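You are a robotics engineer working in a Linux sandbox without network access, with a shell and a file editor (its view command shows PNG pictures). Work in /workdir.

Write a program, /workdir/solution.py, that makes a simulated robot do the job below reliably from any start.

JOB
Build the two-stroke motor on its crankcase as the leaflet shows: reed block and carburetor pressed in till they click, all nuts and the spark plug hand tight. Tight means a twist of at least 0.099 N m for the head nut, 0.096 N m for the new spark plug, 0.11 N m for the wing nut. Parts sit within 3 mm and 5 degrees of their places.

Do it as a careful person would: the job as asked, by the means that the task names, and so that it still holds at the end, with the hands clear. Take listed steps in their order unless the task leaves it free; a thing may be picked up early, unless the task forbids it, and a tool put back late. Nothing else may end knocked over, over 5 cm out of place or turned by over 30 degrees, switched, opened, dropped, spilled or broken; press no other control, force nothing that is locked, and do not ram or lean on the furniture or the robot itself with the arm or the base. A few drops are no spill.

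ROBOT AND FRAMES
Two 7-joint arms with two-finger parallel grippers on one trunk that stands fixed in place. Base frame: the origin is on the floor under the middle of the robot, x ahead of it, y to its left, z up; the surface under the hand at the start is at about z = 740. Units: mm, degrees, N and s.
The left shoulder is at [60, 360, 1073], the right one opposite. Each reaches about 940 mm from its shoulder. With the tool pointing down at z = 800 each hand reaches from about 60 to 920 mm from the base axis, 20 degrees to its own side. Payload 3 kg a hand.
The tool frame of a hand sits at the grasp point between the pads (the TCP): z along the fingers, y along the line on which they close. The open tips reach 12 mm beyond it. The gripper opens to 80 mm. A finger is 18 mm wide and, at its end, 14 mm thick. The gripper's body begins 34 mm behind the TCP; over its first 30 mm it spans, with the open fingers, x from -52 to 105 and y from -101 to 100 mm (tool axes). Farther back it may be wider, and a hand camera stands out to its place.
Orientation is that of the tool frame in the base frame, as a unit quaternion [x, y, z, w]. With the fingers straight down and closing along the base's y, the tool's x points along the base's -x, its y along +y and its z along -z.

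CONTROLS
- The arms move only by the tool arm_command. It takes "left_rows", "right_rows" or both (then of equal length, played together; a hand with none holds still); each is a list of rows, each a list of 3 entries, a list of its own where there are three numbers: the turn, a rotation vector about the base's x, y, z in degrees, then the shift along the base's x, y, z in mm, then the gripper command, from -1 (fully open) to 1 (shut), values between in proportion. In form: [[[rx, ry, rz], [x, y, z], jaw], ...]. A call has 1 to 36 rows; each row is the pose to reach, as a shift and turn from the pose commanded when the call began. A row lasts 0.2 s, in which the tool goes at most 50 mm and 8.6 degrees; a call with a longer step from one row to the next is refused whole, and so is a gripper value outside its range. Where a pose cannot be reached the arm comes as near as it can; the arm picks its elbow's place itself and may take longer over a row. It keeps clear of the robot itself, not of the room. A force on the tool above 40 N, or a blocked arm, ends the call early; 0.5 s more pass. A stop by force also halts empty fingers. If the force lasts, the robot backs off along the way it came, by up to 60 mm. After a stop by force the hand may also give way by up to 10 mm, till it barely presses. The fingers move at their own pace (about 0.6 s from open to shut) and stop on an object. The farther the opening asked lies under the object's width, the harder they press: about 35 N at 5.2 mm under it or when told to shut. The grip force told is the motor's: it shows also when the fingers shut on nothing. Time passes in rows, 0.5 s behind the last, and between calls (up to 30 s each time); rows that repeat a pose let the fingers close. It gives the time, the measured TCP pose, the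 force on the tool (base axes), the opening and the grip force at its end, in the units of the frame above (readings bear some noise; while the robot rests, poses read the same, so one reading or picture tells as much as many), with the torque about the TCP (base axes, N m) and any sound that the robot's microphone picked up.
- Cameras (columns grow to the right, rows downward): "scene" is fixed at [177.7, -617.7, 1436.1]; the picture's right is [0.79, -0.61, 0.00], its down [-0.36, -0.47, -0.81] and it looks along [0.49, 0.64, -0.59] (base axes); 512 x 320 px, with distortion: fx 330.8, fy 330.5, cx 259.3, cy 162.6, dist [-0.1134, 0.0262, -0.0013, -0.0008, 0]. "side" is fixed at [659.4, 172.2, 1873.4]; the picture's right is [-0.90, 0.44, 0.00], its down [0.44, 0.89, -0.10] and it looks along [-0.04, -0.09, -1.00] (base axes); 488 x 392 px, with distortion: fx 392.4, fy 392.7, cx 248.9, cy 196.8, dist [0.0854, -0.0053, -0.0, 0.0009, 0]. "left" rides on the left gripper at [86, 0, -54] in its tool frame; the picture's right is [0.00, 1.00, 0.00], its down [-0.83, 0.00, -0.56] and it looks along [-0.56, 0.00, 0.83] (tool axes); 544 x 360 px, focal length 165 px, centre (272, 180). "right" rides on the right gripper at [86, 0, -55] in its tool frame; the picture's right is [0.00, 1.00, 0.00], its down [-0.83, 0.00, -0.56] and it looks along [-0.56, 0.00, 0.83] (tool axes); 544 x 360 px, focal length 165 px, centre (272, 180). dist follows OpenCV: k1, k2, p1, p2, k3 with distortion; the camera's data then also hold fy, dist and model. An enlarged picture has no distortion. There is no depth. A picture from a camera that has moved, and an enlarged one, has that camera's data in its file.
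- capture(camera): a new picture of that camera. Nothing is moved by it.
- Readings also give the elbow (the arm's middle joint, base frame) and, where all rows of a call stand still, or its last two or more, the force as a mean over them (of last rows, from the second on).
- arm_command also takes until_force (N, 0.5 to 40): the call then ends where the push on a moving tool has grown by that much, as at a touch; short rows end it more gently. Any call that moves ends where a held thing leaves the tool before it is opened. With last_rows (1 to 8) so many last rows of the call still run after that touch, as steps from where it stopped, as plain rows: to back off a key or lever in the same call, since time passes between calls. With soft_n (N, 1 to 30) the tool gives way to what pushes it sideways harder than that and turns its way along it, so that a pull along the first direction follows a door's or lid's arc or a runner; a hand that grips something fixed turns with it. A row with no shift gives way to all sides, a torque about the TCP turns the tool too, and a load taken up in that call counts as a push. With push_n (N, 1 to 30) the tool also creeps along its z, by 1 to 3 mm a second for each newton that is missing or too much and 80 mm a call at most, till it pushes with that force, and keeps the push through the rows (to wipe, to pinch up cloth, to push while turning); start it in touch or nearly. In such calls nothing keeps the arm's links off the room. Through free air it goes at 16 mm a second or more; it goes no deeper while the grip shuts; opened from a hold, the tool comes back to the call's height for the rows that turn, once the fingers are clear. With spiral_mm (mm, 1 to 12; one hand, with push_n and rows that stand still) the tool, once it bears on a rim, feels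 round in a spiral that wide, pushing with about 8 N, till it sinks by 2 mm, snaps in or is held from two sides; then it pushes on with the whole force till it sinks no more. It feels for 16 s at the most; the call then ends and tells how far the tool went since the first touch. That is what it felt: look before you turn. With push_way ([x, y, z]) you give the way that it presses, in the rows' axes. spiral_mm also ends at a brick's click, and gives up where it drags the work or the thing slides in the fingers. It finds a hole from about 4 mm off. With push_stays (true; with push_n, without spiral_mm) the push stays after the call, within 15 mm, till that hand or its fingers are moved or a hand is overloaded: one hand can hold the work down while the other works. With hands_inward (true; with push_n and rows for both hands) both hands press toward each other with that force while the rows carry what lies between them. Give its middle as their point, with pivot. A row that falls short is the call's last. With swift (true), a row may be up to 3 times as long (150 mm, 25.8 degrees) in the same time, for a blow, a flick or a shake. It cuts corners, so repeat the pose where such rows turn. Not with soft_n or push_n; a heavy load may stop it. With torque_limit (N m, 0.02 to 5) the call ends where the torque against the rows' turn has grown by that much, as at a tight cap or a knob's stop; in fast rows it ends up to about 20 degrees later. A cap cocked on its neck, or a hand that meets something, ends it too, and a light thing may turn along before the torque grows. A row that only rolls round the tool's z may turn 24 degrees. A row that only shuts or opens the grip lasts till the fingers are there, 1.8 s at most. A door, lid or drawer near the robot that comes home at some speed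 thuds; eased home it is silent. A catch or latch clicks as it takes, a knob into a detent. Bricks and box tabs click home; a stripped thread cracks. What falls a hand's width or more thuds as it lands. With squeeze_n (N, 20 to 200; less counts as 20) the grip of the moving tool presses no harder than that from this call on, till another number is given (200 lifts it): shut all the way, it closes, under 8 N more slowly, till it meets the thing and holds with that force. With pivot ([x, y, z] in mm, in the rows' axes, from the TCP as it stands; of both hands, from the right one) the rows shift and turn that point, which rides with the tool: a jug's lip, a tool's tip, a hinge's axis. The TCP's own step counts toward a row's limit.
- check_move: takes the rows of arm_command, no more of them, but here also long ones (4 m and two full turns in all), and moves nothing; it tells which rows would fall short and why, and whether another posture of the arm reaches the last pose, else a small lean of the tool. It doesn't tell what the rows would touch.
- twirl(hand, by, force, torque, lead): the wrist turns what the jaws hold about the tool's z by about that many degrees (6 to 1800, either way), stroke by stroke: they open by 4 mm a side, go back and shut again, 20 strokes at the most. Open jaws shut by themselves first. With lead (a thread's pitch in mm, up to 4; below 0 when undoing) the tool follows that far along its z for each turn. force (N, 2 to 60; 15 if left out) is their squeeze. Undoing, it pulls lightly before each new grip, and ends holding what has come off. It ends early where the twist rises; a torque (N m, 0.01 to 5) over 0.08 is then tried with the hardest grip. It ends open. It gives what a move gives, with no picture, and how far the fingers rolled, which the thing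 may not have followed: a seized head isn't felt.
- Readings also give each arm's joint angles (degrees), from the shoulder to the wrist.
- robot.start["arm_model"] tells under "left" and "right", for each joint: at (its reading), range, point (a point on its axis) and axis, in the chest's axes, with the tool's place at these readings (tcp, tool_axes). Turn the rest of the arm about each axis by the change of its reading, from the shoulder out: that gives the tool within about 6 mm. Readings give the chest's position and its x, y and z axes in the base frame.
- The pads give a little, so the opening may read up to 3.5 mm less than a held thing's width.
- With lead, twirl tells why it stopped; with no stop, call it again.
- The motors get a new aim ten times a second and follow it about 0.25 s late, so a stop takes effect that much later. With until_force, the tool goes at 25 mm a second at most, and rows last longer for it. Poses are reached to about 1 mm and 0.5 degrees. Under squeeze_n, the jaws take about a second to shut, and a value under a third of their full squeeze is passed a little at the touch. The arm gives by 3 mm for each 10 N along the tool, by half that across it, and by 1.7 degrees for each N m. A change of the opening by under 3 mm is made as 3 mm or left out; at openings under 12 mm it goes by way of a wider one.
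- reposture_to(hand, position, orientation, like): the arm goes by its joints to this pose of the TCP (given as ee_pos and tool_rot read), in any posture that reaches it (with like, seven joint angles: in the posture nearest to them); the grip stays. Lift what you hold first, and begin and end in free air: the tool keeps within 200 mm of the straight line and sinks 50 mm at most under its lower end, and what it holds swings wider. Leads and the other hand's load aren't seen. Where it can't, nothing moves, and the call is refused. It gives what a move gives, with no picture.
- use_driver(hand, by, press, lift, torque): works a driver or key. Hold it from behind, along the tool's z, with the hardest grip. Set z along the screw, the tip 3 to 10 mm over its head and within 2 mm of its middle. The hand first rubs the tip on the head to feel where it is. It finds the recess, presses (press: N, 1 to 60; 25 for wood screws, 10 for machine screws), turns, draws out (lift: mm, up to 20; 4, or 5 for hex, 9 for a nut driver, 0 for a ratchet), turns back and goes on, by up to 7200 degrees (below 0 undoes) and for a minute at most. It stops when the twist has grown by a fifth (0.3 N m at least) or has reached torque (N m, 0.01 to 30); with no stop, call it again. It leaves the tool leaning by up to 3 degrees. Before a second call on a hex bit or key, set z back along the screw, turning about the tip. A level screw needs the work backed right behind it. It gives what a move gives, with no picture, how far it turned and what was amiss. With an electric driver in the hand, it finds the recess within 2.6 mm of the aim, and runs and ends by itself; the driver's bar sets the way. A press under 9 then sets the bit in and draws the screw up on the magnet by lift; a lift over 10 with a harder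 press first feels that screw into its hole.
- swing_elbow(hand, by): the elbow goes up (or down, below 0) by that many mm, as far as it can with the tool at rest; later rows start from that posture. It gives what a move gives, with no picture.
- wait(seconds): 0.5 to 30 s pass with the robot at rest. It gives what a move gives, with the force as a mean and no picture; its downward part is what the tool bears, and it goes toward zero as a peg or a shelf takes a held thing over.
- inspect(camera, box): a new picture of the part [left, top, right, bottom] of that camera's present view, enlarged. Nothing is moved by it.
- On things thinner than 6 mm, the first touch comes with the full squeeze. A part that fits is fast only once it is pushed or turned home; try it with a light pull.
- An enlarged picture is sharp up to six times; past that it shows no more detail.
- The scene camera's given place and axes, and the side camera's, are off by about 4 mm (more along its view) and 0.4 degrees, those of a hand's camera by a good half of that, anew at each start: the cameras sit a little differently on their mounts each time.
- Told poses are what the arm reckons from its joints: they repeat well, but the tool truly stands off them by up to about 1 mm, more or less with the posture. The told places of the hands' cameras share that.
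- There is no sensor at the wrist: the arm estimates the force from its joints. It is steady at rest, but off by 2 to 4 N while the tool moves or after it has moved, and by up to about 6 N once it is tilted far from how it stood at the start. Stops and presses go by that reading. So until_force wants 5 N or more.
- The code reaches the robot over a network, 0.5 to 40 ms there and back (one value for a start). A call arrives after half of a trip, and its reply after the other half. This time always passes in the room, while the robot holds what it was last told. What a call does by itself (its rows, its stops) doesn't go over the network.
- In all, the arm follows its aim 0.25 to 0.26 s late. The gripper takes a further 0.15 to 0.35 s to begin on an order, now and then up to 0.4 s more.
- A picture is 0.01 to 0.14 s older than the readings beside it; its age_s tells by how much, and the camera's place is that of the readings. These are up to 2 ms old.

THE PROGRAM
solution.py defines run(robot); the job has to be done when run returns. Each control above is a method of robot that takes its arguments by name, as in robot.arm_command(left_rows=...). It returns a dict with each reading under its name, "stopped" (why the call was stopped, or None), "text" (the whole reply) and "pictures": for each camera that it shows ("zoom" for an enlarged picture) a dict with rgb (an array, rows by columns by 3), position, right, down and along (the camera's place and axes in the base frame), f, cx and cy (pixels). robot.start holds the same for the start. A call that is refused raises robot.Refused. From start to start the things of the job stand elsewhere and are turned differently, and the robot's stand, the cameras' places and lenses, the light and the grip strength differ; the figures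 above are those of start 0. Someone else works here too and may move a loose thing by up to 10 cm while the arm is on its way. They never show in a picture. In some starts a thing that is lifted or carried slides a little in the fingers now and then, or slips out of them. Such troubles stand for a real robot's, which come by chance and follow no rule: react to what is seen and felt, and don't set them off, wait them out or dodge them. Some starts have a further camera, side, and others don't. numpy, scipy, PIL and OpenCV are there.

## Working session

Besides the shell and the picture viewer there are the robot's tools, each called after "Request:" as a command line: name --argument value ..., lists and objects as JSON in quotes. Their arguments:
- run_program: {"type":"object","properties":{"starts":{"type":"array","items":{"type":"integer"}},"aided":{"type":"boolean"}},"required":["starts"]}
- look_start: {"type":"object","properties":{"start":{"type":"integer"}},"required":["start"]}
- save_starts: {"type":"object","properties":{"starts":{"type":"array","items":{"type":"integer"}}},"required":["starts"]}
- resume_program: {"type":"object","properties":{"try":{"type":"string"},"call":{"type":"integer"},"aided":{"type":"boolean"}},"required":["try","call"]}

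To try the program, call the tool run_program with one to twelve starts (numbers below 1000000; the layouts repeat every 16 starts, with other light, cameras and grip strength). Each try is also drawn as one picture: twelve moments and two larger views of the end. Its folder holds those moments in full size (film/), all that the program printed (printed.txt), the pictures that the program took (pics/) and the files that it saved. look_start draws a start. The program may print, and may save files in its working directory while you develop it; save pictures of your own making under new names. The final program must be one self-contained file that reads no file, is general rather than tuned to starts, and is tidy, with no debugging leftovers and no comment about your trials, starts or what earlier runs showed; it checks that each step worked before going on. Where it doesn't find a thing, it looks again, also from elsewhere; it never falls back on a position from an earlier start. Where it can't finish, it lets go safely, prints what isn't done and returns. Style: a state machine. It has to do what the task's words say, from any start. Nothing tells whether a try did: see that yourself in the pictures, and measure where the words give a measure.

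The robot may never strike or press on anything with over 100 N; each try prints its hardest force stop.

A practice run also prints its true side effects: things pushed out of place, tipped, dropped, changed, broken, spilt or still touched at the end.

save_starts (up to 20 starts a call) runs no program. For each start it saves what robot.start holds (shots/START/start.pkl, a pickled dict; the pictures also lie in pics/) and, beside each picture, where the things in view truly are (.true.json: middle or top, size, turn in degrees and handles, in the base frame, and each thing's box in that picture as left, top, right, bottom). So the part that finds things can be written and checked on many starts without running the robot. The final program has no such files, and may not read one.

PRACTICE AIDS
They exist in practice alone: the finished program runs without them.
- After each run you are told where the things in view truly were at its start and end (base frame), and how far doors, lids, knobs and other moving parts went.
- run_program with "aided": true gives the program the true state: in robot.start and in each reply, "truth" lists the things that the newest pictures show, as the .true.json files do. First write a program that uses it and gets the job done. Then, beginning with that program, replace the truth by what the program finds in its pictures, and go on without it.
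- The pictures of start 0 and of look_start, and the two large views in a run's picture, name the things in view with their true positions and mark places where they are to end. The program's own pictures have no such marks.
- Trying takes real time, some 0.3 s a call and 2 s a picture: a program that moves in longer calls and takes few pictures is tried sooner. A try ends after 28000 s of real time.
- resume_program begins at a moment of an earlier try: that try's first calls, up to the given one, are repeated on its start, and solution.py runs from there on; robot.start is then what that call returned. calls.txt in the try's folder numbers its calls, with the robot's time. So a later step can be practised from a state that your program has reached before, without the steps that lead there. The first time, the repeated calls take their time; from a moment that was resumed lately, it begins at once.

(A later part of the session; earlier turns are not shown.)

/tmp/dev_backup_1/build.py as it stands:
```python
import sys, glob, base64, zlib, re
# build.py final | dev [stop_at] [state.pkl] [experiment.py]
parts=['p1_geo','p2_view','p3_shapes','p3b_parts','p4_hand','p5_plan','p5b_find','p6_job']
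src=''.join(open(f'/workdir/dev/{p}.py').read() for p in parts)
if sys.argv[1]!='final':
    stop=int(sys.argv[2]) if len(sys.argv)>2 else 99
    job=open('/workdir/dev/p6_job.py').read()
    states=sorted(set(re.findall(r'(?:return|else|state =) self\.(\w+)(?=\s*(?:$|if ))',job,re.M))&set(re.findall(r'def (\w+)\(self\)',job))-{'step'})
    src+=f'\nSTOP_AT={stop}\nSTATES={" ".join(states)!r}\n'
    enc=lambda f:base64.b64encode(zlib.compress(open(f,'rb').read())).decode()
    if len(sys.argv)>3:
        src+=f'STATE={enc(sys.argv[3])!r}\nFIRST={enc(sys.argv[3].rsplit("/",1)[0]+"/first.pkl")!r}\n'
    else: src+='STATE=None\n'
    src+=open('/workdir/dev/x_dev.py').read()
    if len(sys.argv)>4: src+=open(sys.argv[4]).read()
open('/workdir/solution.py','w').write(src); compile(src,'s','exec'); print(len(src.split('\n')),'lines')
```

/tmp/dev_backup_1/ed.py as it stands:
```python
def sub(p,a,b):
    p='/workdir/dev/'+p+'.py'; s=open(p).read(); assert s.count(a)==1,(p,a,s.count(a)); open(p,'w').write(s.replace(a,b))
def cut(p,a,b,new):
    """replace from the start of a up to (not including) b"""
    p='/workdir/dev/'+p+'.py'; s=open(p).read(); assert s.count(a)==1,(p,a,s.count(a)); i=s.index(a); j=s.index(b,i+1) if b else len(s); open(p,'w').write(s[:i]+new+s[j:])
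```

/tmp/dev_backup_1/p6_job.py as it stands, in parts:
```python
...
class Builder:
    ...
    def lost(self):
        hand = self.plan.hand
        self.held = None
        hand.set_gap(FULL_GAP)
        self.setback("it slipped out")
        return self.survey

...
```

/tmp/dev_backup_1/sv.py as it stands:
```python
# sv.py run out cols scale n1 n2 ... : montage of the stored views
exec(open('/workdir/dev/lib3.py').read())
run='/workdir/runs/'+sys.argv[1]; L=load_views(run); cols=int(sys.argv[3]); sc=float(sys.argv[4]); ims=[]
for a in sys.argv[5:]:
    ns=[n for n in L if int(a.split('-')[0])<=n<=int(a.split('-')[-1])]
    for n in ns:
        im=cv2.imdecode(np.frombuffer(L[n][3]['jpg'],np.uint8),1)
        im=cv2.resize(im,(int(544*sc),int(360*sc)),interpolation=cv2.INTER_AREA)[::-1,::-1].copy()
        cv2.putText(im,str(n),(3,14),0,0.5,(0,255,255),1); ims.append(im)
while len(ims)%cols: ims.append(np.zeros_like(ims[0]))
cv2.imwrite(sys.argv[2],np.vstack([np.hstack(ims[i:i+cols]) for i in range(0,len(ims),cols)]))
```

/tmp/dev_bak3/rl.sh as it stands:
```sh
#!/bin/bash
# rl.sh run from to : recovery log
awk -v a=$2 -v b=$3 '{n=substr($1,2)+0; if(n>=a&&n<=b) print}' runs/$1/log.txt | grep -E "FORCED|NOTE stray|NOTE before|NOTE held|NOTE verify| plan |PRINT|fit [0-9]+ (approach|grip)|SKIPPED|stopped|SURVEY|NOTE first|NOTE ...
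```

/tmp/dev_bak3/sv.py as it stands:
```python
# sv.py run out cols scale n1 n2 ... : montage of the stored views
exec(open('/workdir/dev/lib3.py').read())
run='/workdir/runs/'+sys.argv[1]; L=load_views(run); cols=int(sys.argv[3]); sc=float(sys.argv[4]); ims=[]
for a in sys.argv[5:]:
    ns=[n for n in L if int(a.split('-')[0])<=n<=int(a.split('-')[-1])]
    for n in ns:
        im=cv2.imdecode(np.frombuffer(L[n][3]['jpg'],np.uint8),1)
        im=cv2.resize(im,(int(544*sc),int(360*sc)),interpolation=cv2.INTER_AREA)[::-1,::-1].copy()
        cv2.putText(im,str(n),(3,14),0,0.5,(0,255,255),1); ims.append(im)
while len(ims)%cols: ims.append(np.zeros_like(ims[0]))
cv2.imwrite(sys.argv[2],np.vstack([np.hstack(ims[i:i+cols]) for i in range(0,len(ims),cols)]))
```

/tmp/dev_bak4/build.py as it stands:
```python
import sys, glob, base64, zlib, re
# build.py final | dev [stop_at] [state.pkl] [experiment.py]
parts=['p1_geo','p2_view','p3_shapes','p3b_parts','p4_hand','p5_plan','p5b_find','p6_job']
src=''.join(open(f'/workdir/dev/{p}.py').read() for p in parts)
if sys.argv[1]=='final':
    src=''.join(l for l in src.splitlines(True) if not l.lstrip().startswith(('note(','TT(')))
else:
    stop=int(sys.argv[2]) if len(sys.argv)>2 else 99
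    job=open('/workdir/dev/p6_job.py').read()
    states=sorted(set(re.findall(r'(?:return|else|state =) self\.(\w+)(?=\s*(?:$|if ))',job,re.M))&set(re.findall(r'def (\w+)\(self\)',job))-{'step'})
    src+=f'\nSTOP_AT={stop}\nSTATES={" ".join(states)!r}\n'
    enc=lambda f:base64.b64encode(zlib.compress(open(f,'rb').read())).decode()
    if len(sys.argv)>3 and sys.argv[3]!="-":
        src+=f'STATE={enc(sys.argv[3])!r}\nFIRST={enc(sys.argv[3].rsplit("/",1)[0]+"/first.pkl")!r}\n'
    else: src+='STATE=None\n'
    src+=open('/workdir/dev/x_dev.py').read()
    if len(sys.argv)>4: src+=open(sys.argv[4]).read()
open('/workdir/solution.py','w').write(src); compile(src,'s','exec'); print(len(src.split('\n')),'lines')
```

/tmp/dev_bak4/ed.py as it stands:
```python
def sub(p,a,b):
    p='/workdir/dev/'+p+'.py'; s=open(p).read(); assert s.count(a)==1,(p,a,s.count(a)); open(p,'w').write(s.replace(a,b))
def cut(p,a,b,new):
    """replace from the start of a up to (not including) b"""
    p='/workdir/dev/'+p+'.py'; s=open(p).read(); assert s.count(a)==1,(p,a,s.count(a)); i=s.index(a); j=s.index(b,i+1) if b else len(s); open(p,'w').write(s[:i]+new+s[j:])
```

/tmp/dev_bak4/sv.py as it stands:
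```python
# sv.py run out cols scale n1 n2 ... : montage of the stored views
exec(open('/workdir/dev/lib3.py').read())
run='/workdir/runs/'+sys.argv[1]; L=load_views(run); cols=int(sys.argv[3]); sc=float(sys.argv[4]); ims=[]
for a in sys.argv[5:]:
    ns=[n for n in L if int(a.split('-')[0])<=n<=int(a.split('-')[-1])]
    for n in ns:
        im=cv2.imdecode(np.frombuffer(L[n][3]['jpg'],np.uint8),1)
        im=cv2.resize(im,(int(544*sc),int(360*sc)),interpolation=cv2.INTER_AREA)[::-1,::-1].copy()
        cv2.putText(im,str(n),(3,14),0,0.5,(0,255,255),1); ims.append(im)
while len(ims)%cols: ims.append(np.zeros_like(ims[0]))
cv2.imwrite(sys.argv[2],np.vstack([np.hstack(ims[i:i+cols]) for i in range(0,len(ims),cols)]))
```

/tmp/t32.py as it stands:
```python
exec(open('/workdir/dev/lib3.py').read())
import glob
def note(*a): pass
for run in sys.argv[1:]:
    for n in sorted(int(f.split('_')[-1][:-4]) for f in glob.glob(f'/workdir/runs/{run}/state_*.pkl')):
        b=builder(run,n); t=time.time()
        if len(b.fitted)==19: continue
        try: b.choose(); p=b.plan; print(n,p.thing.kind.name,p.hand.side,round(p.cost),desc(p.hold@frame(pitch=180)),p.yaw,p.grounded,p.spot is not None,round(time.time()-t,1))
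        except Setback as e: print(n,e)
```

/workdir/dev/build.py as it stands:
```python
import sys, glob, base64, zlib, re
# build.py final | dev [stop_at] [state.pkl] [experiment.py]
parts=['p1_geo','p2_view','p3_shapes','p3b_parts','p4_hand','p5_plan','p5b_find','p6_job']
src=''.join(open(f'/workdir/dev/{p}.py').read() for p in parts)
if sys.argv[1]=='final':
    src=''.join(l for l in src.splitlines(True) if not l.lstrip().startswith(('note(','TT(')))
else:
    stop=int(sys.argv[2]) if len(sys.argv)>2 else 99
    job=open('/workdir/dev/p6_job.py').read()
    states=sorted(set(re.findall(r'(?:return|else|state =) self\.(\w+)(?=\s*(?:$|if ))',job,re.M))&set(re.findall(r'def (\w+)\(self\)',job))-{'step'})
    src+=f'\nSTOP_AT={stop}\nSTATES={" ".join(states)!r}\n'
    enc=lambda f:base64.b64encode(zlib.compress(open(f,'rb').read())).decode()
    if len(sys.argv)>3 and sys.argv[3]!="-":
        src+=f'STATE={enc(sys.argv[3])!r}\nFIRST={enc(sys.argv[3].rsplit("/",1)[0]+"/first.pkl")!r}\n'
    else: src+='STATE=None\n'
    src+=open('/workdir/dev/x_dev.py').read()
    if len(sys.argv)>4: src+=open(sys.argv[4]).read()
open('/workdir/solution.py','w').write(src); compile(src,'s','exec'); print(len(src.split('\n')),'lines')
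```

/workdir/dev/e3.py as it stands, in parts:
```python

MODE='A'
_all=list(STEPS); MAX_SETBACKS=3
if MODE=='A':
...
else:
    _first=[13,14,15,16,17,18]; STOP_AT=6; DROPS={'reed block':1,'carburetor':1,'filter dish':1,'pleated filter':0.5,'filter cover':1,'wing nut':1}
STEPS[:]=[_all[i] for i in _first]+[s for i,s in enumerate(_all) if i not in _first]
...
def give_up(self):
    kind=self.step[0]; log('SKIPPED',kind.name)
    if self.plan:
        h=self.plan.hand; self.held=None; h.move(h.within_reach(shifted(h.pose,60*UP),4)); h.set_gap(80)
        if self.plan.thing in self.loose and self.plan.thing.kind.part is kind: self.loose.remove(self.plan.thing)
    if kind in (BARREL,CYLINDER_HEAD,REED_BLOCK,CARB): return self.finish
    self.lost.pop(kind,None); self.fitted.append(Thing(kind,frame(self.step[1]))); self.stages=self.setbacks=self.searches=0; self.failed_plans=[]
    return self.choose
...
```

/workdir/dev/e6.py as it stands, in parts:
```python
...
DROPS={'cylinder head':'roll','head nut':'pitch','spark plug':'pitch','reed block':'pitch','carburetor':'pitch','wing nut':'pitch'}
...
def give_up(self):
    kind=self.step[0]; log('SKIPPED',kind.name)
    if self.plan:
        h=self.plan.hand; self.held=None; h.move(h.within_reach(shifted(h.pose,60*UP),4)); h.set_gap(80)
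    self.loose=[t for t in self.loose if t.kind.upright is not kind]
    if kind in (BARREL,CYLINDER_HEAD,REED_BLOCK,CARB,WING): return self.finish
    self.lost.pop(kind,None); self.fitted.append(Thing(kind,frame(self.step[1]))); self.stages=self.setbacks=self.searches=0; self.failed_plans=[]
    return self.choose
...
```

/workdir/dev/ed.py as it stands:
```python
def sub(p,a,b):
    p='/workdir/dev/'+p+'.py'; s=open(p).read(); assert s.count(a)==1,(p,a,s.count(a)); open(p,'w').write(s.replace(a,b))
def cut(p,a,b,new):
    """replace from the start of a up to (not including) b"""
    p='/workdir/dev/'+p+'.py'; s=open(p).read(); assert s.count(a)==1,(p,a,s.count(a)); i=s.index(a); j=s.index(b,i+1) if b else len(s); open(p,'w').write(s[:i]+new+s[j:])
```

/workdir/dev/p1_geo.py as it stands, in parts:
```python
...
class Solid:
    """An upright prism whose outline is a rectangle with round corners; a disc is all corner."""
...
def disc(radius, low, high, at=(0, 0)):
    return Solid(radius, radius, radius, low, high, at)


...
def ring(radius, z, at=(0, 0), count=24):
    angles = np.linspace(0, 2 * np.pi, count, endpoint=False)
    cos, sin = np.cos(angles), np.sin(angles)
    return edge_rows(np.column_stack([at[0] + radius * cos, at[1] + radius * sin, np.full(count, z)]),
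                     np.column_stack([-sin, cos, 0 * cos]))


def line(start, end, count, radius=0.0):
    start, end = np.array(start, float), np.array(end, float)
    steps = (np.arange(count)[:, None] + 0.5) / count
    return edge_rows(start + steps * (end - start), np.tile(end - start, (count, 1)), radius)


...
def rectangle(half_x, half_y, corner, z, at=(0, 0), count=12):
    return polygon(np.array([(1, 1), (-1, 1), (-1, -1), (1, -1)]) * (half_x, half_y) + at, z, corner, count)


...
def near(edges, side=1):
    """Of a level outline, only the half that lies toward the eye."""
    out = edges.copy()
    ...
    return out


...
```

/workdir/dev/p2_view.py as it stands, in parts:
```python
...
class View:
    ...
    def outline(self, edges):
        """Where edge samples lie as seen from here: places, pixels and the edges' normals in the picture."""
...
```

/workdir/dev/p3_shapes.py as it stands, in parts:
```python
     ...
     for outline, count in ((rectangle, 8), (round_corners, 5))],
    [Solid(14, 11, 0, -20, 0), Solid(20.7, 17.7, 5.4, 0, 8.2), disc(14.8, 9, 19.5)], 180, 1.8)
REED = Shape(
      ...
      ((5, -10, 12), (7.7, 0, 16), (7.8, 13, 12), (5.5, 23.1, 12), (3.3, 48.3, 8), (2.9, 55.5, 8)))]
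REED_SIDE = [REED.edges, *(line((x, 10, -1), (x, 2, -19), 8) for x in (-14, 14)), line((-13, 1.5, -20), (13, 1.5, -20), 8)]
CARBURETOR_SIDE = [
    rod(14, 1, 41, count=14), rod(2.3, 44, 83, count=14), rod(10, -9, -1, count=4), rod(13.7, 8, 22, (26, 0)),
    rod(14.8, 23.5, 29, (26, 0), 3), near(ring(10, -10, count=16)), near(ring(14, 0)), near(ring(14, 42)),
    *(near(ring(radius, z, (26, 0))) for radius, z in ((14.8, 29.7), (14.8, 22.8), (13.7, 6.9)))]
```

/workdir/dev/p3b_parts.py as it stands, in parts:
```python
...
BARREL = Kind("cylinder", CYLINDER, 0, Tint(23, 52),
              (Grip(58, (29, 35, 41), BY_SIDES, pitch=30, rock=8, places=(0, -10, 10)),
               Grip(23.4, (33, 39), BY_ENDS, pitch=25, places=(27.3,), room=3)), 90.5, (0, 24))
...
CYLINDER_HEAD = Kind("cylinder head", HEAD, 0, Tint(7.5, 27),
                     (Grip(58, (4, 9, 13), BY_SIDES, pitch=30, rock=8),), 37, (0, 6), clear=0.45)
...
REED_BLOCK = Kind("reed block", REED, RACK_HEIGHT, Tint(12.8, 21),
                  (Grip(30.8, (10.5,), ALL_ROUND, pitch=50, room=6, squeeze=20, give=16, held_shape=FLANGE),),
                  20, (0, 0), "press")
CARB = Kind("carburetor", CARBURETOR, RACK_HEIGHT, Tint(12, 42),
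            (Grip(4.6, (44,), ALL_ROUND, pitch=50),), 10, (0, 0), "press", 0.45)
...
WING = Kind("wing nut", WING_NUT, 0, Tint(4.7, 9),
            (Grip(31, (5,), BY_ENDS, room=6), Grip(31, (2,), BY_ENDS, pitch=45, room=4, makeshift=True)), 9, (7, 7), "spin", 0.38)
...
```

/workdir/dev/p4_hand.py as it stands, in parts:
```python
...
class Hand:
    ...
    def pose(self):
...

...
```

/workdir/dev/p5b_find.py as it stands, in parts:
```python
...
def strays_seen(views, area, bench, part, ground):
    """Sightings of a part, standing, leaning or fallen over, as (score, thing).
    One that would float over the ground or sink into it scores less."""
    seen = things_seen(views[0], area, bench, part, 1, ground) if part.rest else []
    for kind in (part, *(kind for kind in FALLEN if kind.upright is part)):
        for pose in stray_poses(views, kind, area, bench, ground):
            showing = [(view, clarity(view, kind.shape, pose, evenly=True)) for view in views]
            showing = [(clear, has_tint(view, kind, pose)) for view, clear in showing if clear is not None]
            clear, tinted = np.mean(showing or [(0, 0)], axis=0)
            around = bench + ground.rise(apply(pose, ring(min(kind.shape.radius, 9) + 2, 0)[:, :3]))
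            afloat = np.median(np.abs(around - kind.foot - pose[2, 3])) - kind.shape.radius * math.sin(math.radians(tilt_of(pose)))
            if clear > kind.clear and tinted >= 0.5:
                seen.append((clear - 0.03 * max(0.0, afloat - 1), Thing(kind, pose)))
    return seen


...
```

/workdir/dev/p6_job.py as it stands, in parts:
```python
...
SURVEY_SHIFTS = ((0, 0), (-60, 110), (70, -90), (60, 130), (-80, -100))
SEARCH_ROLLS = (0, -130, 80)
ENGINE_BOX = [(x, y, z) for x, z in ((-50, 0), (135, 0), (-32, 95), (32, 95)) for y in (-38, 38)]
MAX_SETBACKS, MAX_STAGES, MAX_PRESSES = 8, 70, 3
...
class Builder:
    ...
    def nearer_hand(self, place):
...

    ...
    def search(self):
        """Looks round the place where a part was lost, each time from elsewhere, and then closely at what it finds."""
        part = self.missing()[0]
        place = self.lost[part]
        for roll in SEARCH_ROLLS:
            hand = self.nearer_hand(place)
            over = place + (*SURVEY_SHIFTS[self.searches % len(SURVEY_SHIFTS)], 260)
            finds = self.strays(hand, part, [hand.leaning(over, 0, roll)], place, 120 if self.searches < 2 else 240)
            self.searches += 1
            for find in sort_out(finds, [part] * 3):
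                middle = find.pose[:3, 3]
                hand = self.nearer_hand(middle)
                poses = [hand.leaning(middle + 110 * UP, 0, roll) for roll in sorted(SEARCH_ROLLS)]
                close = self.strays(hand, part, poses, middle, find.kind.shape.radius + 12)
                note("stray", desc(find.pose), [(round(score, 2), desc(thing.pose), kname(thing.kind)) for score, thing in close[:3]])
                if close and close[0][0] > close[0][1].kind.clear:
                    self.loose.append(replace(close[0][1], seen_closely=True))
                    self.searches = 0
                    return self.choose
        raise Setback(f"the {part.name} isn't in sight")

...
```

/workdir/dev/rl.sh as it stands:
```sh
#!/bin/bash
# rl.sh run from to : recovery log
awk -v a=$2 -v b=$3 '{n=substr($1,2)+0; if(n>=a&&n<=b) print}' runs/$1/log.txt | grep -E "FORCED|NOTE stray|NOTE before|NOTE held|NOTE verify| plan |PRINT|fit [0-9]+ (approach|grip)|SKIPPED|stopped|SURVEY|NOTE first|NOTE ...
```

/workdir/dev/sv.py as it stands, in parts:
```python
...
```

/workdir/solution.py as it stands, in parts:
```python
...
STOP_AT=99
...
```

View /tmp/a.png

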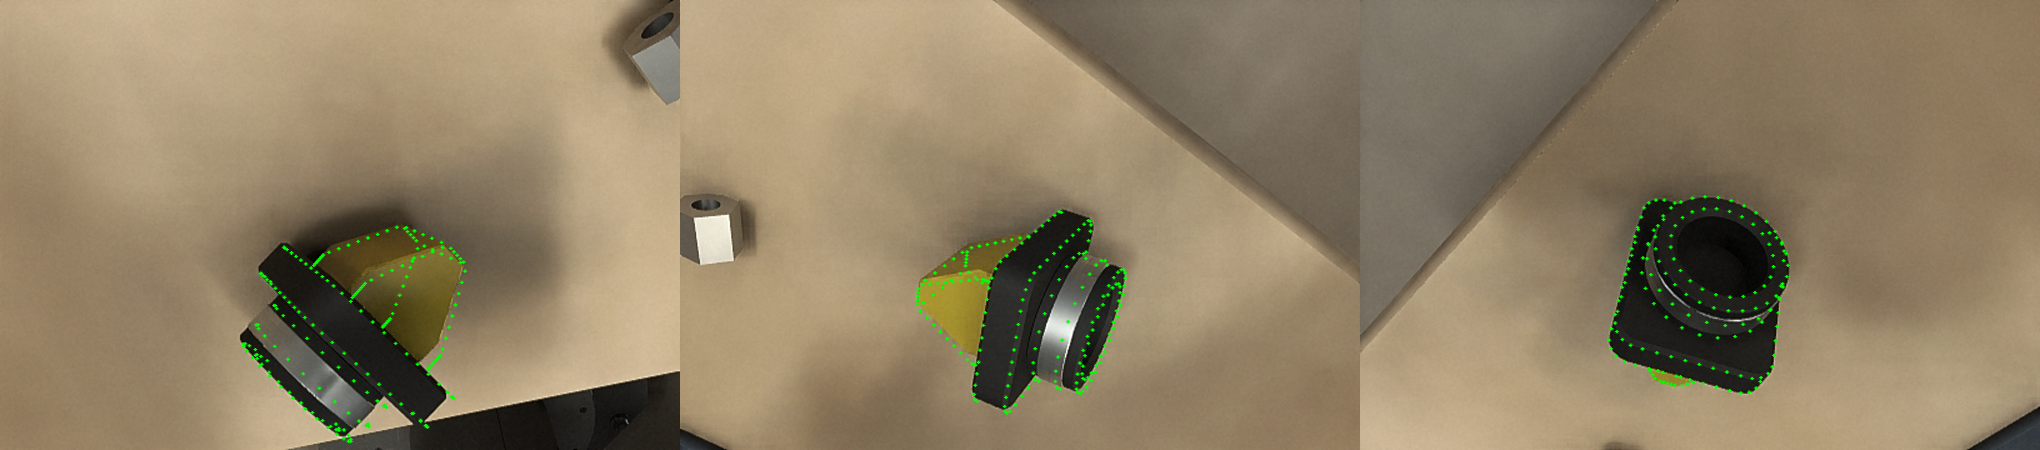

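```bash
cd /workdir; python - <<'E'
exec(open('/workdir/dev/ed.py').read())
sub('p3_shapes','[Solid(14, 11, 0, -20, 0), Solid(20.7, 17.7, 5.4, 0, 8.2), disc(14.8, 9, 19.5)]','[Solid(12, 2.5, 0, -20, -9), Solid(12, 8, 0, -9, 0), Solid(20.7, 17.7, 5.4, 0, 8.2), disc(14.8, 9, 19.5)]')
cut('p3_shapes','REED_SIDE = [','CARBURETOR_SIDE =','''REED_SIDE = [
    *(outline(20.9, 17.9, 5.4, z, count=count) for z in (8.2, 0.7) for outline, count in ((rectangle, 8), (round_corners, 3))),
    ring(14.8, 21), ring(11.5, 21), near(ring(15.5, 16.3)), near(ring(15.5, 11)), rectangle(12.3, 2.8, 0.5, -20, count=4),
    *(line((13 * x, 10 * y, -5.5), (12.3 * x, 2.8 * y, -20), 8) for x in (-1, 1) for y in (-1, 1))]
''')
sub('p6_job','''        place = self.lost[part]
        for roll in SEARCH_ROLLS:
            hand = self.nearer_hand(place)
''','''        for roll in SEARCH_ROLLS:
            place = self.lost[part] + (0, SEARCH_OFFSETS[self.searches % len(SEARCH_OFFSETS)], 0)
            place[1] = np.clip(place[1], -520, 520)
            hand = self.nearer_hand(place)
''')
sub('p6_job','SEARCH_ROLLS = (0, -130, 80)\n','SEARCH_ROLLS, SEARCH_OFFSETS = (0, -130, 80), (0, 0, 0, 0, 300, -300, 150, -150, 0, -400, 400)\n')
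E
python dev/t22.py 056_start13 480 "reed block" 510,512,516 568 0 35 joint;  python dev/t22.py 056_start13 480 "reed block" 527,529,531 568 0 35 joint; python dev/t22.py 056_start13 480 "reed block" 507,524 568 0 120; python /tmp/t32.py 055_start112 055_start121 | grep -E "nut|plug|Set|no hand"
```

```text
[510, 512, 516] 10 [(0.4, 'F3', '(568.53,-0.98,740.13) y116.2 t0.1'), (0.4, 'F3', '(567.24,0.02,740.15) y115.7 t3.0')]
[527, 529, 531] 10 [(0.5, 'F3', '(568.54,-0.59,739.61) y116.5 t0.7'), (0.49, 'F3', '(568.43,-0.49,739.68) y116.5 t0.5'), (0.48, 'F3', '(567.82,-0.38,739.84) y115.9 t1.1')]
[507] 9 [(0.6, 'F3', '(568.20,-1.97,739.79) y115.7 t0.0'), (0.6, 'F3', '(568.21,-1.96,739.79) y115.8 t0.0'), (0.6, 'F3', '(568.20,-1.97,739.79) y115.8 t0.0')]
[524] 10 [(0.6, 'F3', '(568.16,-1.56,739.79) y116.3 t0.0'), (0.6, 'F3', '(568.15,-1.56,739.79) y116.3 t0.0'), (0.6, 'F3', '(568.16,-1.57,739.79) y116.4 t0.0')]
244 head nut left 3 (0.00,0.00,14.00) y-30.0 t0.0 90.0 False False 0.5
270 head nut left 4 (0.00,0.00,14.00) y-90.0 t0.0 165.0 False False 0.4
296 head nut right 1 (0.00,0.00,14.00) y30.0 t0.0 105 False True 1.0
315 head nut left 4 (0.00,0.00,14.00) y-30.0 t0.0 105.0 False False 0.3
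340 head nut right 3 (0.00,0.00,14.00) y30.0 t0.0 90.0 False False 0.2
365 spark plug right 55 (0.00,0.00,41.35) y-165.0 t45.0 45.0 False False 1.6
602 wing nut right 1 (0.00,0.00,17.00) y90.0 t0.0 0.0 False False 0.2
212 head nut left 3 (0.00,0.00,14.00) y-30.0 t0.0 90.0 False False 0.7
236 head nut left 4 (0.00,0.00,14.00) y30.0 t0.0 45.0 False False 0.5
260 head nut left 3 (0.00,0.00,14.00) y-30.0 t0.0 105.0 False False 0.4
284 head nut right 3 (0.00,0.00,14.00) y30.0 t0.0 90.0 False False 0.3
309 spark plug right 25 (0.00,0.00,41.18) y180.0 t25.0 60.0 False False 0.6
455 wing nut right 1 (0.00,0.00,17.00) y90.0 t0.0 0.0 False False 0.2
```

```bash
cd /workdir; python - <<'E'
exec(open('/workdir/dev/ed.py').read())
sub('p5b_find','''            if clear > kind.clear and tinted >= 0.5:
''','''            if clear > kind.clear and tinted >= 0.5:
                pose[2, 3] = max(pose[2, 3], bench - kind.foot)
''')
s=open('/workdir/dev/e3.py').read()
s=s.replace("MODE='A'","MODE='B'").replace("_first=[13,14,15,16,17,18]; STOP_AT=6; DROPS={","_first=[0,1,2,3,12,13,14,15,16,17,18]; STOP_AT=11; DROPS={'spark plug':1,").replace("'pleated filter':0.5","'pleated filter':1")
s=s.replace("if kind in (BARREL,CYLINDER_HEAD,REED_BLOCK,CARB):","if kind in (BARREL,CYLINDER_HEAD,REED_BLOCK,CARB,WING):").replace("MAX_SETBACKS=3","MAX_SETBACKS=2")
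open('/workdir/dev/e7.py','w').write(s)
E
python dev/build.py dev 99 - dev/e7.py
```

```text
2135 lines
```

Request:
run_program --starts '[1,4,6,9]' --aided true

```text
start 1: the program ran to its end; ended at 1146 s after 451 calls; force stops 0; side effects: none; picture: runs/057_start1/film.png
truly, at the start (base frame, mm): base gasket middle [705.0, 419.0, 761.0], turned -103.0 degrees; finned cylinder middle [850.0, 202.0, 766.0], turned -77.0 degrees; head gasket middle [677.0, 302.0, 761.0], turned -103.0 degrees; cylinder head middle [827.0, 397.0, 754.0], turned -112.0 degrees; head washer middle [638.0, 451.0, 760.0], turned -103.0 degrees; head washer middle [627.0, 402.0, 760.0], turned -103.0 degrees; head washer middle [615.0, 353.0, 760.0], turned -103.0 degrees; head washer middle [603.0, 305.0, 760.0], turned -103.0 degrees; filter dish middle [741.0, -142.0, 745.0], turned -113.0 degrees; pleated filter middle [722.0, -227.0, 754.0], turned -108.0 degrees; filter cover middle [839.0, -366.0, 745.0], turned -90.0 degrees; head nut middle [640.0, -98.0, 746.0], turned -73.0 degrees; head nut middle [563.0, -69.0, 746.0], turned -38.0 degrees; head nut middle [592.0, -224.0, 746.0], turned -38.0 degrees; head nut middle [660.0, -201.0, 746.0], turned -43.0 degrees; new spark plug middle [844.0, -137.0, 789.0], turned -73.0 degrees
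truly, at the end (base frame, mm): base gasket middle [735.0, 81.0, 821.0], turned 90.0 degrees; finned cylinder middle [735.0, 89.0, 848.0], turned -90.0 degrees; head gasket middle [736.0, 81.0, 874.0], turned -90.0 degrees; cylinder head middle [735.0, 80.0, 889.0], turned 89.0 degrees; head washer middle [638.0, 451.0, 760.0], turned -103.0 degrees; head washer middle [627.0, 402.0, 760.0], turned -103.0 degrees; head washer middle [615.0, 353.0, 760.0], turned -103.0 degrees; filter dish middle [739.0, -137.0, 745.0], turned -108.0 degrees; pleated filter middle [722.0, -227.0, 754.0], turned -108.0 degrees; filter cover middle [839.0, -366.0, 745.0], turned -90.0 degrees; head nut middle [640.0, -98.0, 746.0], turned -73.0 degrees; head nut middle [563.0, -69.0, 746.0], turned -38.0 degrees; head nut middle [592.0, -224.0, 746.0], turned -38.0 degrees; head nut middle [660.0, -201.0, 746.0], turned -43.0 degrees; new spark plug middle [735.0, 80.0, 926.0], turned -61.0 degrees; reed block middle [735.0, -22.0, 821.0], turned 90.0 degrees
[146] spark plug: dropped on purpose
[212] reed block: dropped on purpose
[245] reed block: the reed block isn't where it was
[301] carburetor: dropped on purpose
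[337] carburetor: the carburetor isn't in sight
[396] carburetor: the carburetor isn't in sight
[448] carburetor: the carburetor isn't in sight

start 4: the program ran to its end; ended at 1189 s after 641 calls; force stops 1, the hardest at 40 N; side effects: none; picture: runs/057_start4/film.png
truly, at the start (base frame, mm): base gasket middle [713.0, 404.0, 761.0], turned -91.0 degrees; finned cylinder middle [809.0, 272.0, 766.0], turned -95.0 degrees; head gasket middle [711.0, 284.0, 761.0], turned -91.0 degrees; cylinder head middle [829.0, 413.0, 754.0], turned -75.0 degrees; head washer middle [641.0, 420.0, 760.0], turned -91.0 degrees; head washer middle [640.0, 370.0, 760.0], turned -91.0 degrees; head washer middle [640.0, 320.0, 760.0], turned -91.0 degrees; head washer middle [639.0, 270.0, 760.0], turned -91.0 degrees; filter dish middle [728.0, -165.0, 745.0], turned -89.0 degrees; pleated filter middle [715.0, -236.0, 754.0], turned -81.0 degrees; filter cover middle [748.0, -352.0, 745.0], turned -77.0 degrees; head nut middle [609.0, -23.0, 746.0], turned -65.0 degrees; head nut middle [602.0, -147.0, 746.0], turned -108.0 degrees; head nut middle [552.0, -158.0, 746.0], turned -61.0 degrees; head nut middle [582.0, -297.0, 746.0], turned -66.0 degrees; new spark plug middle [911.0, -184.0, 789.0], turned -111.0 degrees
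truly, at the end (base frame, mm): base gasket middle [735.0, 80.0, 821.0], turned -90.0 degrees; finned cylinder middle [735.0, 88.0, 848.0], turned -90.0 degrees; head gasket middle [735.0, 80.0, 874.0], turned -90.0 degrees; cylinder head middle [735.0, 79.0, 889.0], turned -90.0 degrees; head washer middle [641.0, 420.0, 760.0], turned -91.0 degrees; head washer middle [640.0, 370.0, 760.0], turned -91.0 degrees; head washer middle [640.0, 320.0, 760.0], turned -91.0 degrees; head washer middle [639.0, 270.0, 760.0], turned -91.0 degrees; filter dish middle [735.0, -22.0, 889.0], turned -124.0 degrees; pleated filter middle [736.0, -22.0, 900.0], turned -57.0 degrees; filter cover middle [735.0, -22.0, 912.0], turned 71.0 degrees; head nut middle [609.0, -23.0, 746.0], turned -65.0 degrees; head nut middle [602.0, -147.0, 746.0], turned -108.0 degrees; head nut middle [552.0, -158.0, 746.0], turned -61.0 degrees; head nut middle [582.0, -297.0, 746.0], turned -66.0 degrees; new spark plug middle [825.0, 26.0, 748.0], turned -85.0 degrees
[149] spark plug: dropped on purpose
[166] spark plug: no hand can get at it
[204] spark plug: no hand can get at it
[242] spark plug: no hand can get at it
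[257] reed block: dropped on purpose
[275] reed block: the reed block isn't where it was
[344] carburetor: dropped on purpose
[392] filter dish: the grip missed it
[427] filter dish: dropped on purpose
[486] pleated filter: dropped on purpose
[537] filter cover: dropped on purpose
[588] wing nut: dropped on purpose

start 6: the program ran to its end; ended at 776 s after 366 calls; force stops 0; side effects: none; picture: runs/057_start6/film.png
truly, at the start (base frame, mm): base gasket middle [676.0, 389.0, 761.0], turned -75.0 degrees; finned cylinder middle [821.0, 212.0, 766.0], turned -99.0 degrees; head gasket middle [706.0, 273.0, 761.0], turned -75.0 degrees; cylinder head middle [860.0, 356.0, 754.0], turned -85.0 degrees; head washer middle [615.0, 337.0, 760.0], turned -75.0 degrees; head washer middle [628.0, 289.0, 760.0], turned -75.0 degrees; head washer middle [641.0, 240.0, 760.0], turned -75.0 degrees; filter dish middle [770.0, -127.0, 745.0], turned -78.0 degrees; pleated filter middle [790.0, -216.0, 754.0], turned -80.0 degrees; filter cover middle [737.0, -356.0, 745.0], turned -96.0 degrees; head nut middle [630.0, -110.0, 746.0], turned -108.0 degrees; head nut middle [556.0, -66.0, 746.0], turned -38.0 degrees; head nut middle [709.0, -250.0, 746.0], turned -82.0 degrees; head nut middle [627.0, -188.0, 746.0], turned -62.0 degrees; new spark plug middle [899.0, -150.0, 789.0], turned -102.0 degrees; reed block middle [885.0, -214.0, 766.0], turned -102.0 degrees
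truly, at the end (base frame, mm): base gasket middle [735.0, 80.0, 821.0], turned -90.0 degrees; finned cylinder middle [735.0, 89.0, 848.0], turned -90.0 degrees; head gasket middle [735.0, 80.0, 874.0], turned -90.0 degrees; cylinder head middle [736.0, 80.0, 889.0], turned -90.0 degrees; filter dish middle [764.0, -142.0, 745.0], turned -64.0 degrees; pleated filter middle [788.0, -217.0, 754.0], turned -80.0 degrees; filter cover middle [737.0, -356.0, 745.0], turned -96.0 degrees; head nut middle [630.0, -110.0, 746.0], turned -108.0 degrees; head nut middle [556.0, -66.0, 746.0], turned -38.0 degrees; head nut middle [709.0, -250.0, 746.0], turned -82.0 degrees; head nut middle [627.0, -188.0, 746.0], turned -62.0 degrees; new spark plug middle [835.0, 7.0, 748.0], turned -90.0 degrees; reed block middle [832.0, -202.0, 769.0], turned -35.0 degrees; small carburetor middle [867.0, -299.0, 804.0], turned -102.0 degrees; wing nut middle [614.0, -315.0, 749.0], turned -61.0 degrees
[162] spark plug: dropped on purpose
[179] spark plug: no hand can get at it
[208] spark plug: no hand can get at it
[237] spark plug: no hand can get at it
[252] reed block: dropped on purpose
[261] reed block: it isn't on the motor
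[305] reed block: the reed block isn't in sight
[364] reed block: the reed block isn't in sight

start 9: the program ran to its end; ended at 926 s after 387 calls; force stops 0; side effects: none; picture: runs/057_start9/film.png
truly, at the start (base frame, mm): base gasket middle [713.0, 374.0, 761.0], turned -95.0 degrees; finned cylinder middle [829.0, 232.0, 766.0], turned -103.0 degrees; head gasket middle [703.0, 254.0, 761.0], turned -95.0 degrees; cylinder head middle [819.0, 400.0, 754.0], turned -106.0 degrees; head washer middle [642.0, 395.0, 760.0], turned -95.0 degrees; filter dish middle [751.0, -133.0, 745.0], turned -104.0 degrees; pleated filter middle [791.0, -213.0, 754.0], turned -89.0 degrees; filter cover middle [778.0, -375.0, 745.0], turned -108.0 degrees; head nut middle [574.0, -88.0, 746.0], turned -113.0 degrees; head nut middle [613.0, -68.0, 746.0], turned -50.0 degrees; head nut middle [583.0, -207.0, 746.0], turned -42.0 degrees; head nut middle [632.0, -186.0, 746.0], turned -34.0 degrees; new spark plug middle [878.0, -142.0, 789.0], turned -92.0 degrees; reed block middle [876.0, -208.0, 766.0], turned -92.0 degrees; small carburetor middle [872.0, -294.0, 804.0], turned -92.0 degrees; wing nut middle [553.0, -334.0, 749.0], turned -82.0 degrees
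truly, at the end (base frame, mm): base gasket middle [735.0, 80.0, 821.0], turned -90.0 degrees; finned cylinder middle [735.0, 88.0, 848.0], turned -90.0 degrees; head gasket middle [735.0, 80.0, 874.0], turned -90.0 degrees; cylinder head middle [736.0, 80.0, 889.0], turned 90.0 degrees; filter dish middle [748.0, -132.0, 745.0], turned -104.0 degrees; pleated filter middle [791.0, -213.0, 754.0], turned -89.0 degrees; filter cover middle [778.0, -375.0, 745.0], turned -108.0 degrees; head nut middle [574.0, -88.0, 746.0], turned -113.0 degrees; head nut middle [613.0, -68.0, 746.0], turned -50.0 degrees; head nut middle [583.0, -207.0, 746.0], turned -42.0 degrees; head nut middle [632.0, -186.0, 746.0], turned -34.0 degrees; new spark plug middle [893.0, -14.0, 748.0], turned -82.0 degrees; reed block middle [735.0, -22.0, 821.0], turned 90.0 degrees; small carburetor middle [848.0, -95.0, 755.0], turned -82.0 degrees; wing nut middle [553.0, -334.0, 749.0], turned -82.0 degrees
[149] spark plug: dropped on purpose
[165] spark plug: no hand can get at it
[194] spark plug: no hand can get at it
[223] spark plug: no hand can get at it
[238] reed block: dropped on purpose
[307] carburetor: dropped on purpose
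[323] carburetor: no hand can get at it
[354] carburetor: no hand can get at it
[385] carburetor: no hand can get at it
```

```bash
cd /workdir; for s in 1 4 6 9; do echo == $s; grep -h -A1 "FORCED" runs/057_start$s/log.txt | grep -v "^--" | sed -E 's/ +/ /g' | cut -c1-170 | paste - - ; done; W=210 dev/rl.sh 057_start1 146 340 | grep -v -E "NOTE (before|held)"
```

```text
== 1
[146] FORCED DROP spark plug [786.8 -22.3 987.4]	[146] TRUTH ('new spark plug', [794.0, -39.0, 779.0], -74.0, 0, [746.0, 812.0])
[212] FORCED DROP reed block [ 794.4 -104.1 899. ]	[212] TRUTH
[301] FORCED DROP carburetor [ 786.5 -105.9 944.9]	[301] TRUTH
== 4
[149] FORCED DROP spark plug [761.4 40.8 988.7]	[149] TRUTH ('new spark plug', [825.0, 26.0, 748.0], -85.0, 96, [733.0, 763.0])
[257] FORCED DROP reed block [ 812.4 -134.6 898.7]	[257] TRUTH
[344] FORCED DROP carburetor [ 813.6 -203. 942.2]	[344] TRUTH
[427] FORCED DROP filter dish [ 730.9 -109.3 974.2]	[427] TRUTH ('filter dish', [737.0, -153.0, 745.0], -95.0, 0, [740.0, 751.0])
[486] FORCED DROP pleated filter [728.8 -80.2 984.2]	[486] TRUTH ('filter dish', [735.0, -22.0, 889.0], -124.0, 0, [883.0, 894.0]) ('pleated filter', [728.0, -102.0, 754.0], -72.0, 0, [740.0, 768.0]) ('filter cover', [748.0
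[537] FORCED DROP filter cover [ 738.3 -108.5 968.2]	[537] TRUTH ('filter cover', [744.0, -127.0, 745.0], 4.0, 0, [740.0, 750.0])
[588] FORCED DROP wing nut [ 689.7 -125.8 976.6]	[588] TRUTH ('head nut', [609.0, -23.0, 746.0], -65.0, 0, [740.0, 752.0]) ('head nut', [602.0, -147.0, 746.0], -108.0, 0, [740.0, 752.0]) ('head nut', [552.0, -158.0, 746
== 6
[162] FORCED DROP spark plug [779.9 17.1 988.8]	[162] TRUTH ('new spark plug', [835.0, 7.0, 748.0], -90.0, 90, [740.0, 756.0])
[252] FORCED DROP reed block [757.8 -51.2 898.5]	[252] TRUTH
== 9
[149] FORCED DROP spark plug [794.5 -11.6 987.9]	[149] TRUTH ('new spark plug', [893.0, -14.0, 748.0], -82.0, 90, [736.0, 760.0])
[238] FORCED DROP reed block [ 822.5 -138.6 899.4]	[238] TRUTH ('reed block', [791.0, -115.0, 755.0], -70.0, 53, [728.0, 782.0]) ('parts block', [875.0, -220.0, 753.0], -92.0, 0, [740.0, 766.0])
[307] FORCED DROP carburetor [763. -75.3 942.7]	[307] TRUTH ('small carburetor', [848.0, -95.0, 755.0], -82.0, 90, [738.0, 771.0])
[146] FORCED DROP spark plug [786.8 -22.3 987.4]
[146] PRINT spark plug: dropped on purpose
[162] NOTE stray (794.88,-39.08,755.80) y17.7 [((0.64), '(794.80,-38.85,754.78) y16.4 t0.1', 'spark plug'), ((0.64), '(794.80,-38.84,754.78) y16.4 t0.1', 'spark plug'), ((0.64), '(794.80,-38.84,754.78) y16.4 t0
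[162] plan right 23 (794.80,-38.85,754.78) y16.4 t0.1 hold (0.00,0.00,39.88) y150.0 t10.0 rock 0.0 yaw 120.0 rel 0.0 spot False spark plug -> spark plug 10.9 
[165] fit 32 approach PLUG (795.01,-38.89,754.79) y16.2 t0.1 moved [0.2 -0.04 0.01 0. -0. -0.16] [0.62]
[169] fit 33 grip PLUG (795.36,-38.93,755.20) y15.9 t0.1 moved [0.35 -0.04 0.41 -0. 0. -0.36] [0.6]
[170] arm_c r 1 {'squeeze_n': 200.0} [795.5, -39.4, 795.0] gap 9.1 35.1 t 309.5 q [19, 9, -19] 
[179] NOTE first down to 4.49 True
[183] NOTE verify [0.24 0.32 4.31] [-0.12 -0.09 0.24] 0.66
[191] twirl l 0 {'by': 1800, 'force': 15, 'torque': 0.16, 'lead': 1.0} [734.1, 79.8, 929.9] gap 25.4 0.1 t 439.3 q [1, 30, -23] fingers rolled: 312.0 strokes: 4 stopped: the twist at the wrist rose to the torqu
[192] twirl l 0 {'by': 1800, 'force': 15, 'torque': 0.16, 'lead': 1.0} [734.0, 79.5, 929.8] gap 25.4 0.0 t 451.3 q [0, 31, -24] fingers rolled: 1.0 strokes: 2 stopped: the twist at the wrist rose to the torque 
[196] NOTE verify [-0.03 -0.27 -0.25] [0.25 -0.31 -0.57] 0.62
[196] plan right 20 (864.23,-200.19,765.36) y-72.4 hold (0.00,0.00,24.85) y-135.0 t20.0 rock 0.0 yaw 180.0 rel 0.0 spot False reed block -> reed block 30.8 
[200] fit 41 approach REED (864.68,-199.93,765.40) y-72.8 moved [0.45 0.26 0.04 -0. -0. -0.42] [0.71]
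[204] fit 42 grip REED (864.43,-199.73,765.19) y-72.8 moved [-0.25 0.2 -0.21 0. 0. 0.01] [0.58]
[205] arm_c r 1 {'squeeze_n': 20} [864.7, -200.0, 791.0] gap 23.8 11.0 t 476.5 q [10, 6, -26] 
[212] FORCED DROP reed block [794.4 -104.1 899. ]
[212] PRINT reed block: dropped on purpose
[228] NOTE stray (773.43,-113.28,739.37) y85.5 [((0.48), '(773.02,-113.61,739.72) y85.1 t1.0', 'F3'), ((0.48), '(773.02,-113.67,739.73) y85.3 t1.1', 'F3')]
[228] plan right 38 (773.02,-113.61,739.72) y85.1 t1.0 hold (22.80,0.00,29.18) y180.0 t25.0 rock 0.0 yaw 60 rel 0.0 spot (535.02,20.00,740.47) y-90.1 F3 -> F3 30.8 
[230] fit 44 approach F3 (772.93,-114.06,739.70) y85.5 t1.0 moved [-0.09 -0.45 -0.02 0. -0. 0.4 ] [0.48]
[235] arm_c r 1 {'squeeze_n': 20} [775.0, -91.1, 769.0] gap 21.6 19.2 t 537.1 q [26, -13, 47] 
[242] plan right 3 (535.62,20.38,740.47) y-29.9 hold (22.80,0.00,26.50) y0.0 rock 0.0 yaw 180.0 rel 0.0 spot False F3 -> reed block 30.8 
[245] fit 45 approach F3 (536.14,22.44,741.11) y-25.5 moved [-0.56 -0.1 0.64 0. -0. 1.33] [0.24]
[245] PRINT reed block: the reed block isn't where it was
[264] NOTE stray (535.42,20.29,740.47) y-30.9 [((0.5), '(534.77,20.26,740.47) y-30.1 t0.5', 'F3'), ((0.5), '(534.77,20.26,740.47) y-30.1 t0.5', 'F3'), ((0.5), '(534.79,20.27,740.47) y-30.1 t0.5', 'F3')]
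[264] plan right 8 (534.77,20.26,740.47) y-30.1 t0.5 hold (22.80,0.00,26.50) y180.0 rock 0.0 yaw 180.0 rel 0.0 spot False F3 -> reed block 30.8 
[267] fit 46 approach F3 (535.70,20.81,739.80) y-29.8 t0.5 moved [-1.23 0.56 -0.67 0. -0. 0.33] [0.61]
[272] arm_c r 1 {'squeeze_n': 20} [555.4, 9.6, 766.3] gap 21.2 20.3 t 624.5 q [69, -33, 41] 
[279] NOTE first down to 14.16 False
[285] NOTE verify [0.07 -0.28 0.83] [0.01 0.36 0.48] 0.73
[285] plan right 24 (885.34,-268.96,765.36) y-73.2 hold (0.00,0.00,58.35) y-135.0 t20.0 rock 0.0 yaw 1.5 rel 0.0 spot False carburetor -> carburetor 4.6 
[288] fit 49 approach CARBURETOR (886.18,-268.66,765.63) y-72.0 moved [-0.36 0.3 0.27 0. -0. 1.14] [0.74]
[292] fit 50 grip CARBURETOR (885.83,-268.26,765.34) y-72.0 moved [-0.35 0.4 -0.29 0. -0. 0.05] [0.72]
[293] arm_c r 1 {'squeeze_n': 200.0} [885.9, -269.4, 823.7] gap 4.2 34.8 t 671.2 q [34, -51, 48] 
[301] FORCED DROP carburetor [786.5 -105.9 944.9]
[301] PRINT carburetor: dropped on purpose
[324] NOTE stray (885.41,-168.22,765.86) y105.3 []
[337] PRINT carburetor: the carburetor isn't in sight
[339] SURVEY carburetor 6
```

```bash
cd /workdir; python dev/sv.py 057_start1 /tmp/b1.png 4 0.68 305-345; python dev/sv.py 057_start6 /tmp/b2.png 4 0.68 253-275; python - <<'E'
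import cv2,numpy as np
a=cv2.imread('/tmp/b1.png')[:490]; b=cv2.imread('/tmp/b2.png')[:490]
cv2.imwrite('/tmp/c.png',np.vstack([a,b]))
E
W=210 dev/rl.sh 057_start6 237 310 | grep -v -E "NOTE (before|held)"; grep TRUTH runs/057_start6/log.txt | tail -3 | cut -c1-200;  grep TRUTH runs/057_start1/log.txt | tail -3 | cut -c1-200; grep -h "40 N" runs/057_start4/log.txt | cut -c1-250
```

```text
[237] NOTE stray (831.52,6.74,739.67) y0.0 [((0.53), '(832.05,6.65,739.67) y0.2 t0.1', 'F1'), ((0.53), '(832.03,6.64,739.67) y0.2', 'F1')]
[237] PRINT spark plug: no hand can get at it
[237] SKIPPED spark plug
[237] plan right 52 (886.64,-214.50,765.63) y78.6 hold (0.00,0.00,24.42) y-45.0 t15.0 rock 0.0 yaw 180.0 rel 0.0 spot False reed block -> reed block 30.8 
[240] fit 36 approach REED (885.61,-214.94,764.72) y78.0 moved [0.05 -0.44 -0.91 -0. 0. -0.58] [0.65]
[244] fit 37 grip REED (885.64,-214.36,765.35) y77.8 moved [0.03 0.58 0.63 -0. 0. -0.16] [0.53]
[245] arm_c r 1 {'squeeze_n': 20} [885.5, -214.7, 790.2] gap 22.5 14.6 t 487.3 q [15, -13, 24] 
[252] FORCED DROP reed block [757.8 -51.2 898.5]
[252] PRINT reed block: dropped on purpose
[257] NOTE verify [0.01 0.01 -4.05] [0.15 -0.13 -0.26] 0.05
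[259] NOTE verify [-0.05 0.02 -1.18] [0.5 0.04 -0.25] 0.01
[261] NOTE verify [0.01 -0. 2.54] [0.04 -0.16 0.1 ] 0.04
[261] PRINT reed block: it isn't on the motor
[263] SURVEY reed block 5
[305] PRINT reed block: the reed block isn't in sight
[307] SURVEY reed block 5
[263] TRUTH ('reed block', [832.0, -202.0, 769.0], -35.0, 109, [736.0, 802.0])
[306] TRUTH ('reed block', [832.0, -202.0, 769.0], -35.0, 109, [736.0, 802.0])
[307] TRUTH ('reed block', [832.0, -202.0, 769.0], -35.0, 109, [736.0, 802.0]) ('parts block', [882.0, -226.0, 753.0], -102.0, 0, [740.0, 766.0])
[339] TRUTH
[397] TRUTH
[398] TRUTH
[392]     arm_c r 1 {'squeeze_n': 200.0} [727.9, -164.1, 752.3] F [-1.6, 0.6, 3.0] M [-0.18, 0.17, 0.16] gap 63.2 0.3 t 805.7 q [46, -37, 44] stopped in row 1 (right hand): the force on the tool passed its limit at 40 N (the readings are from after t
```

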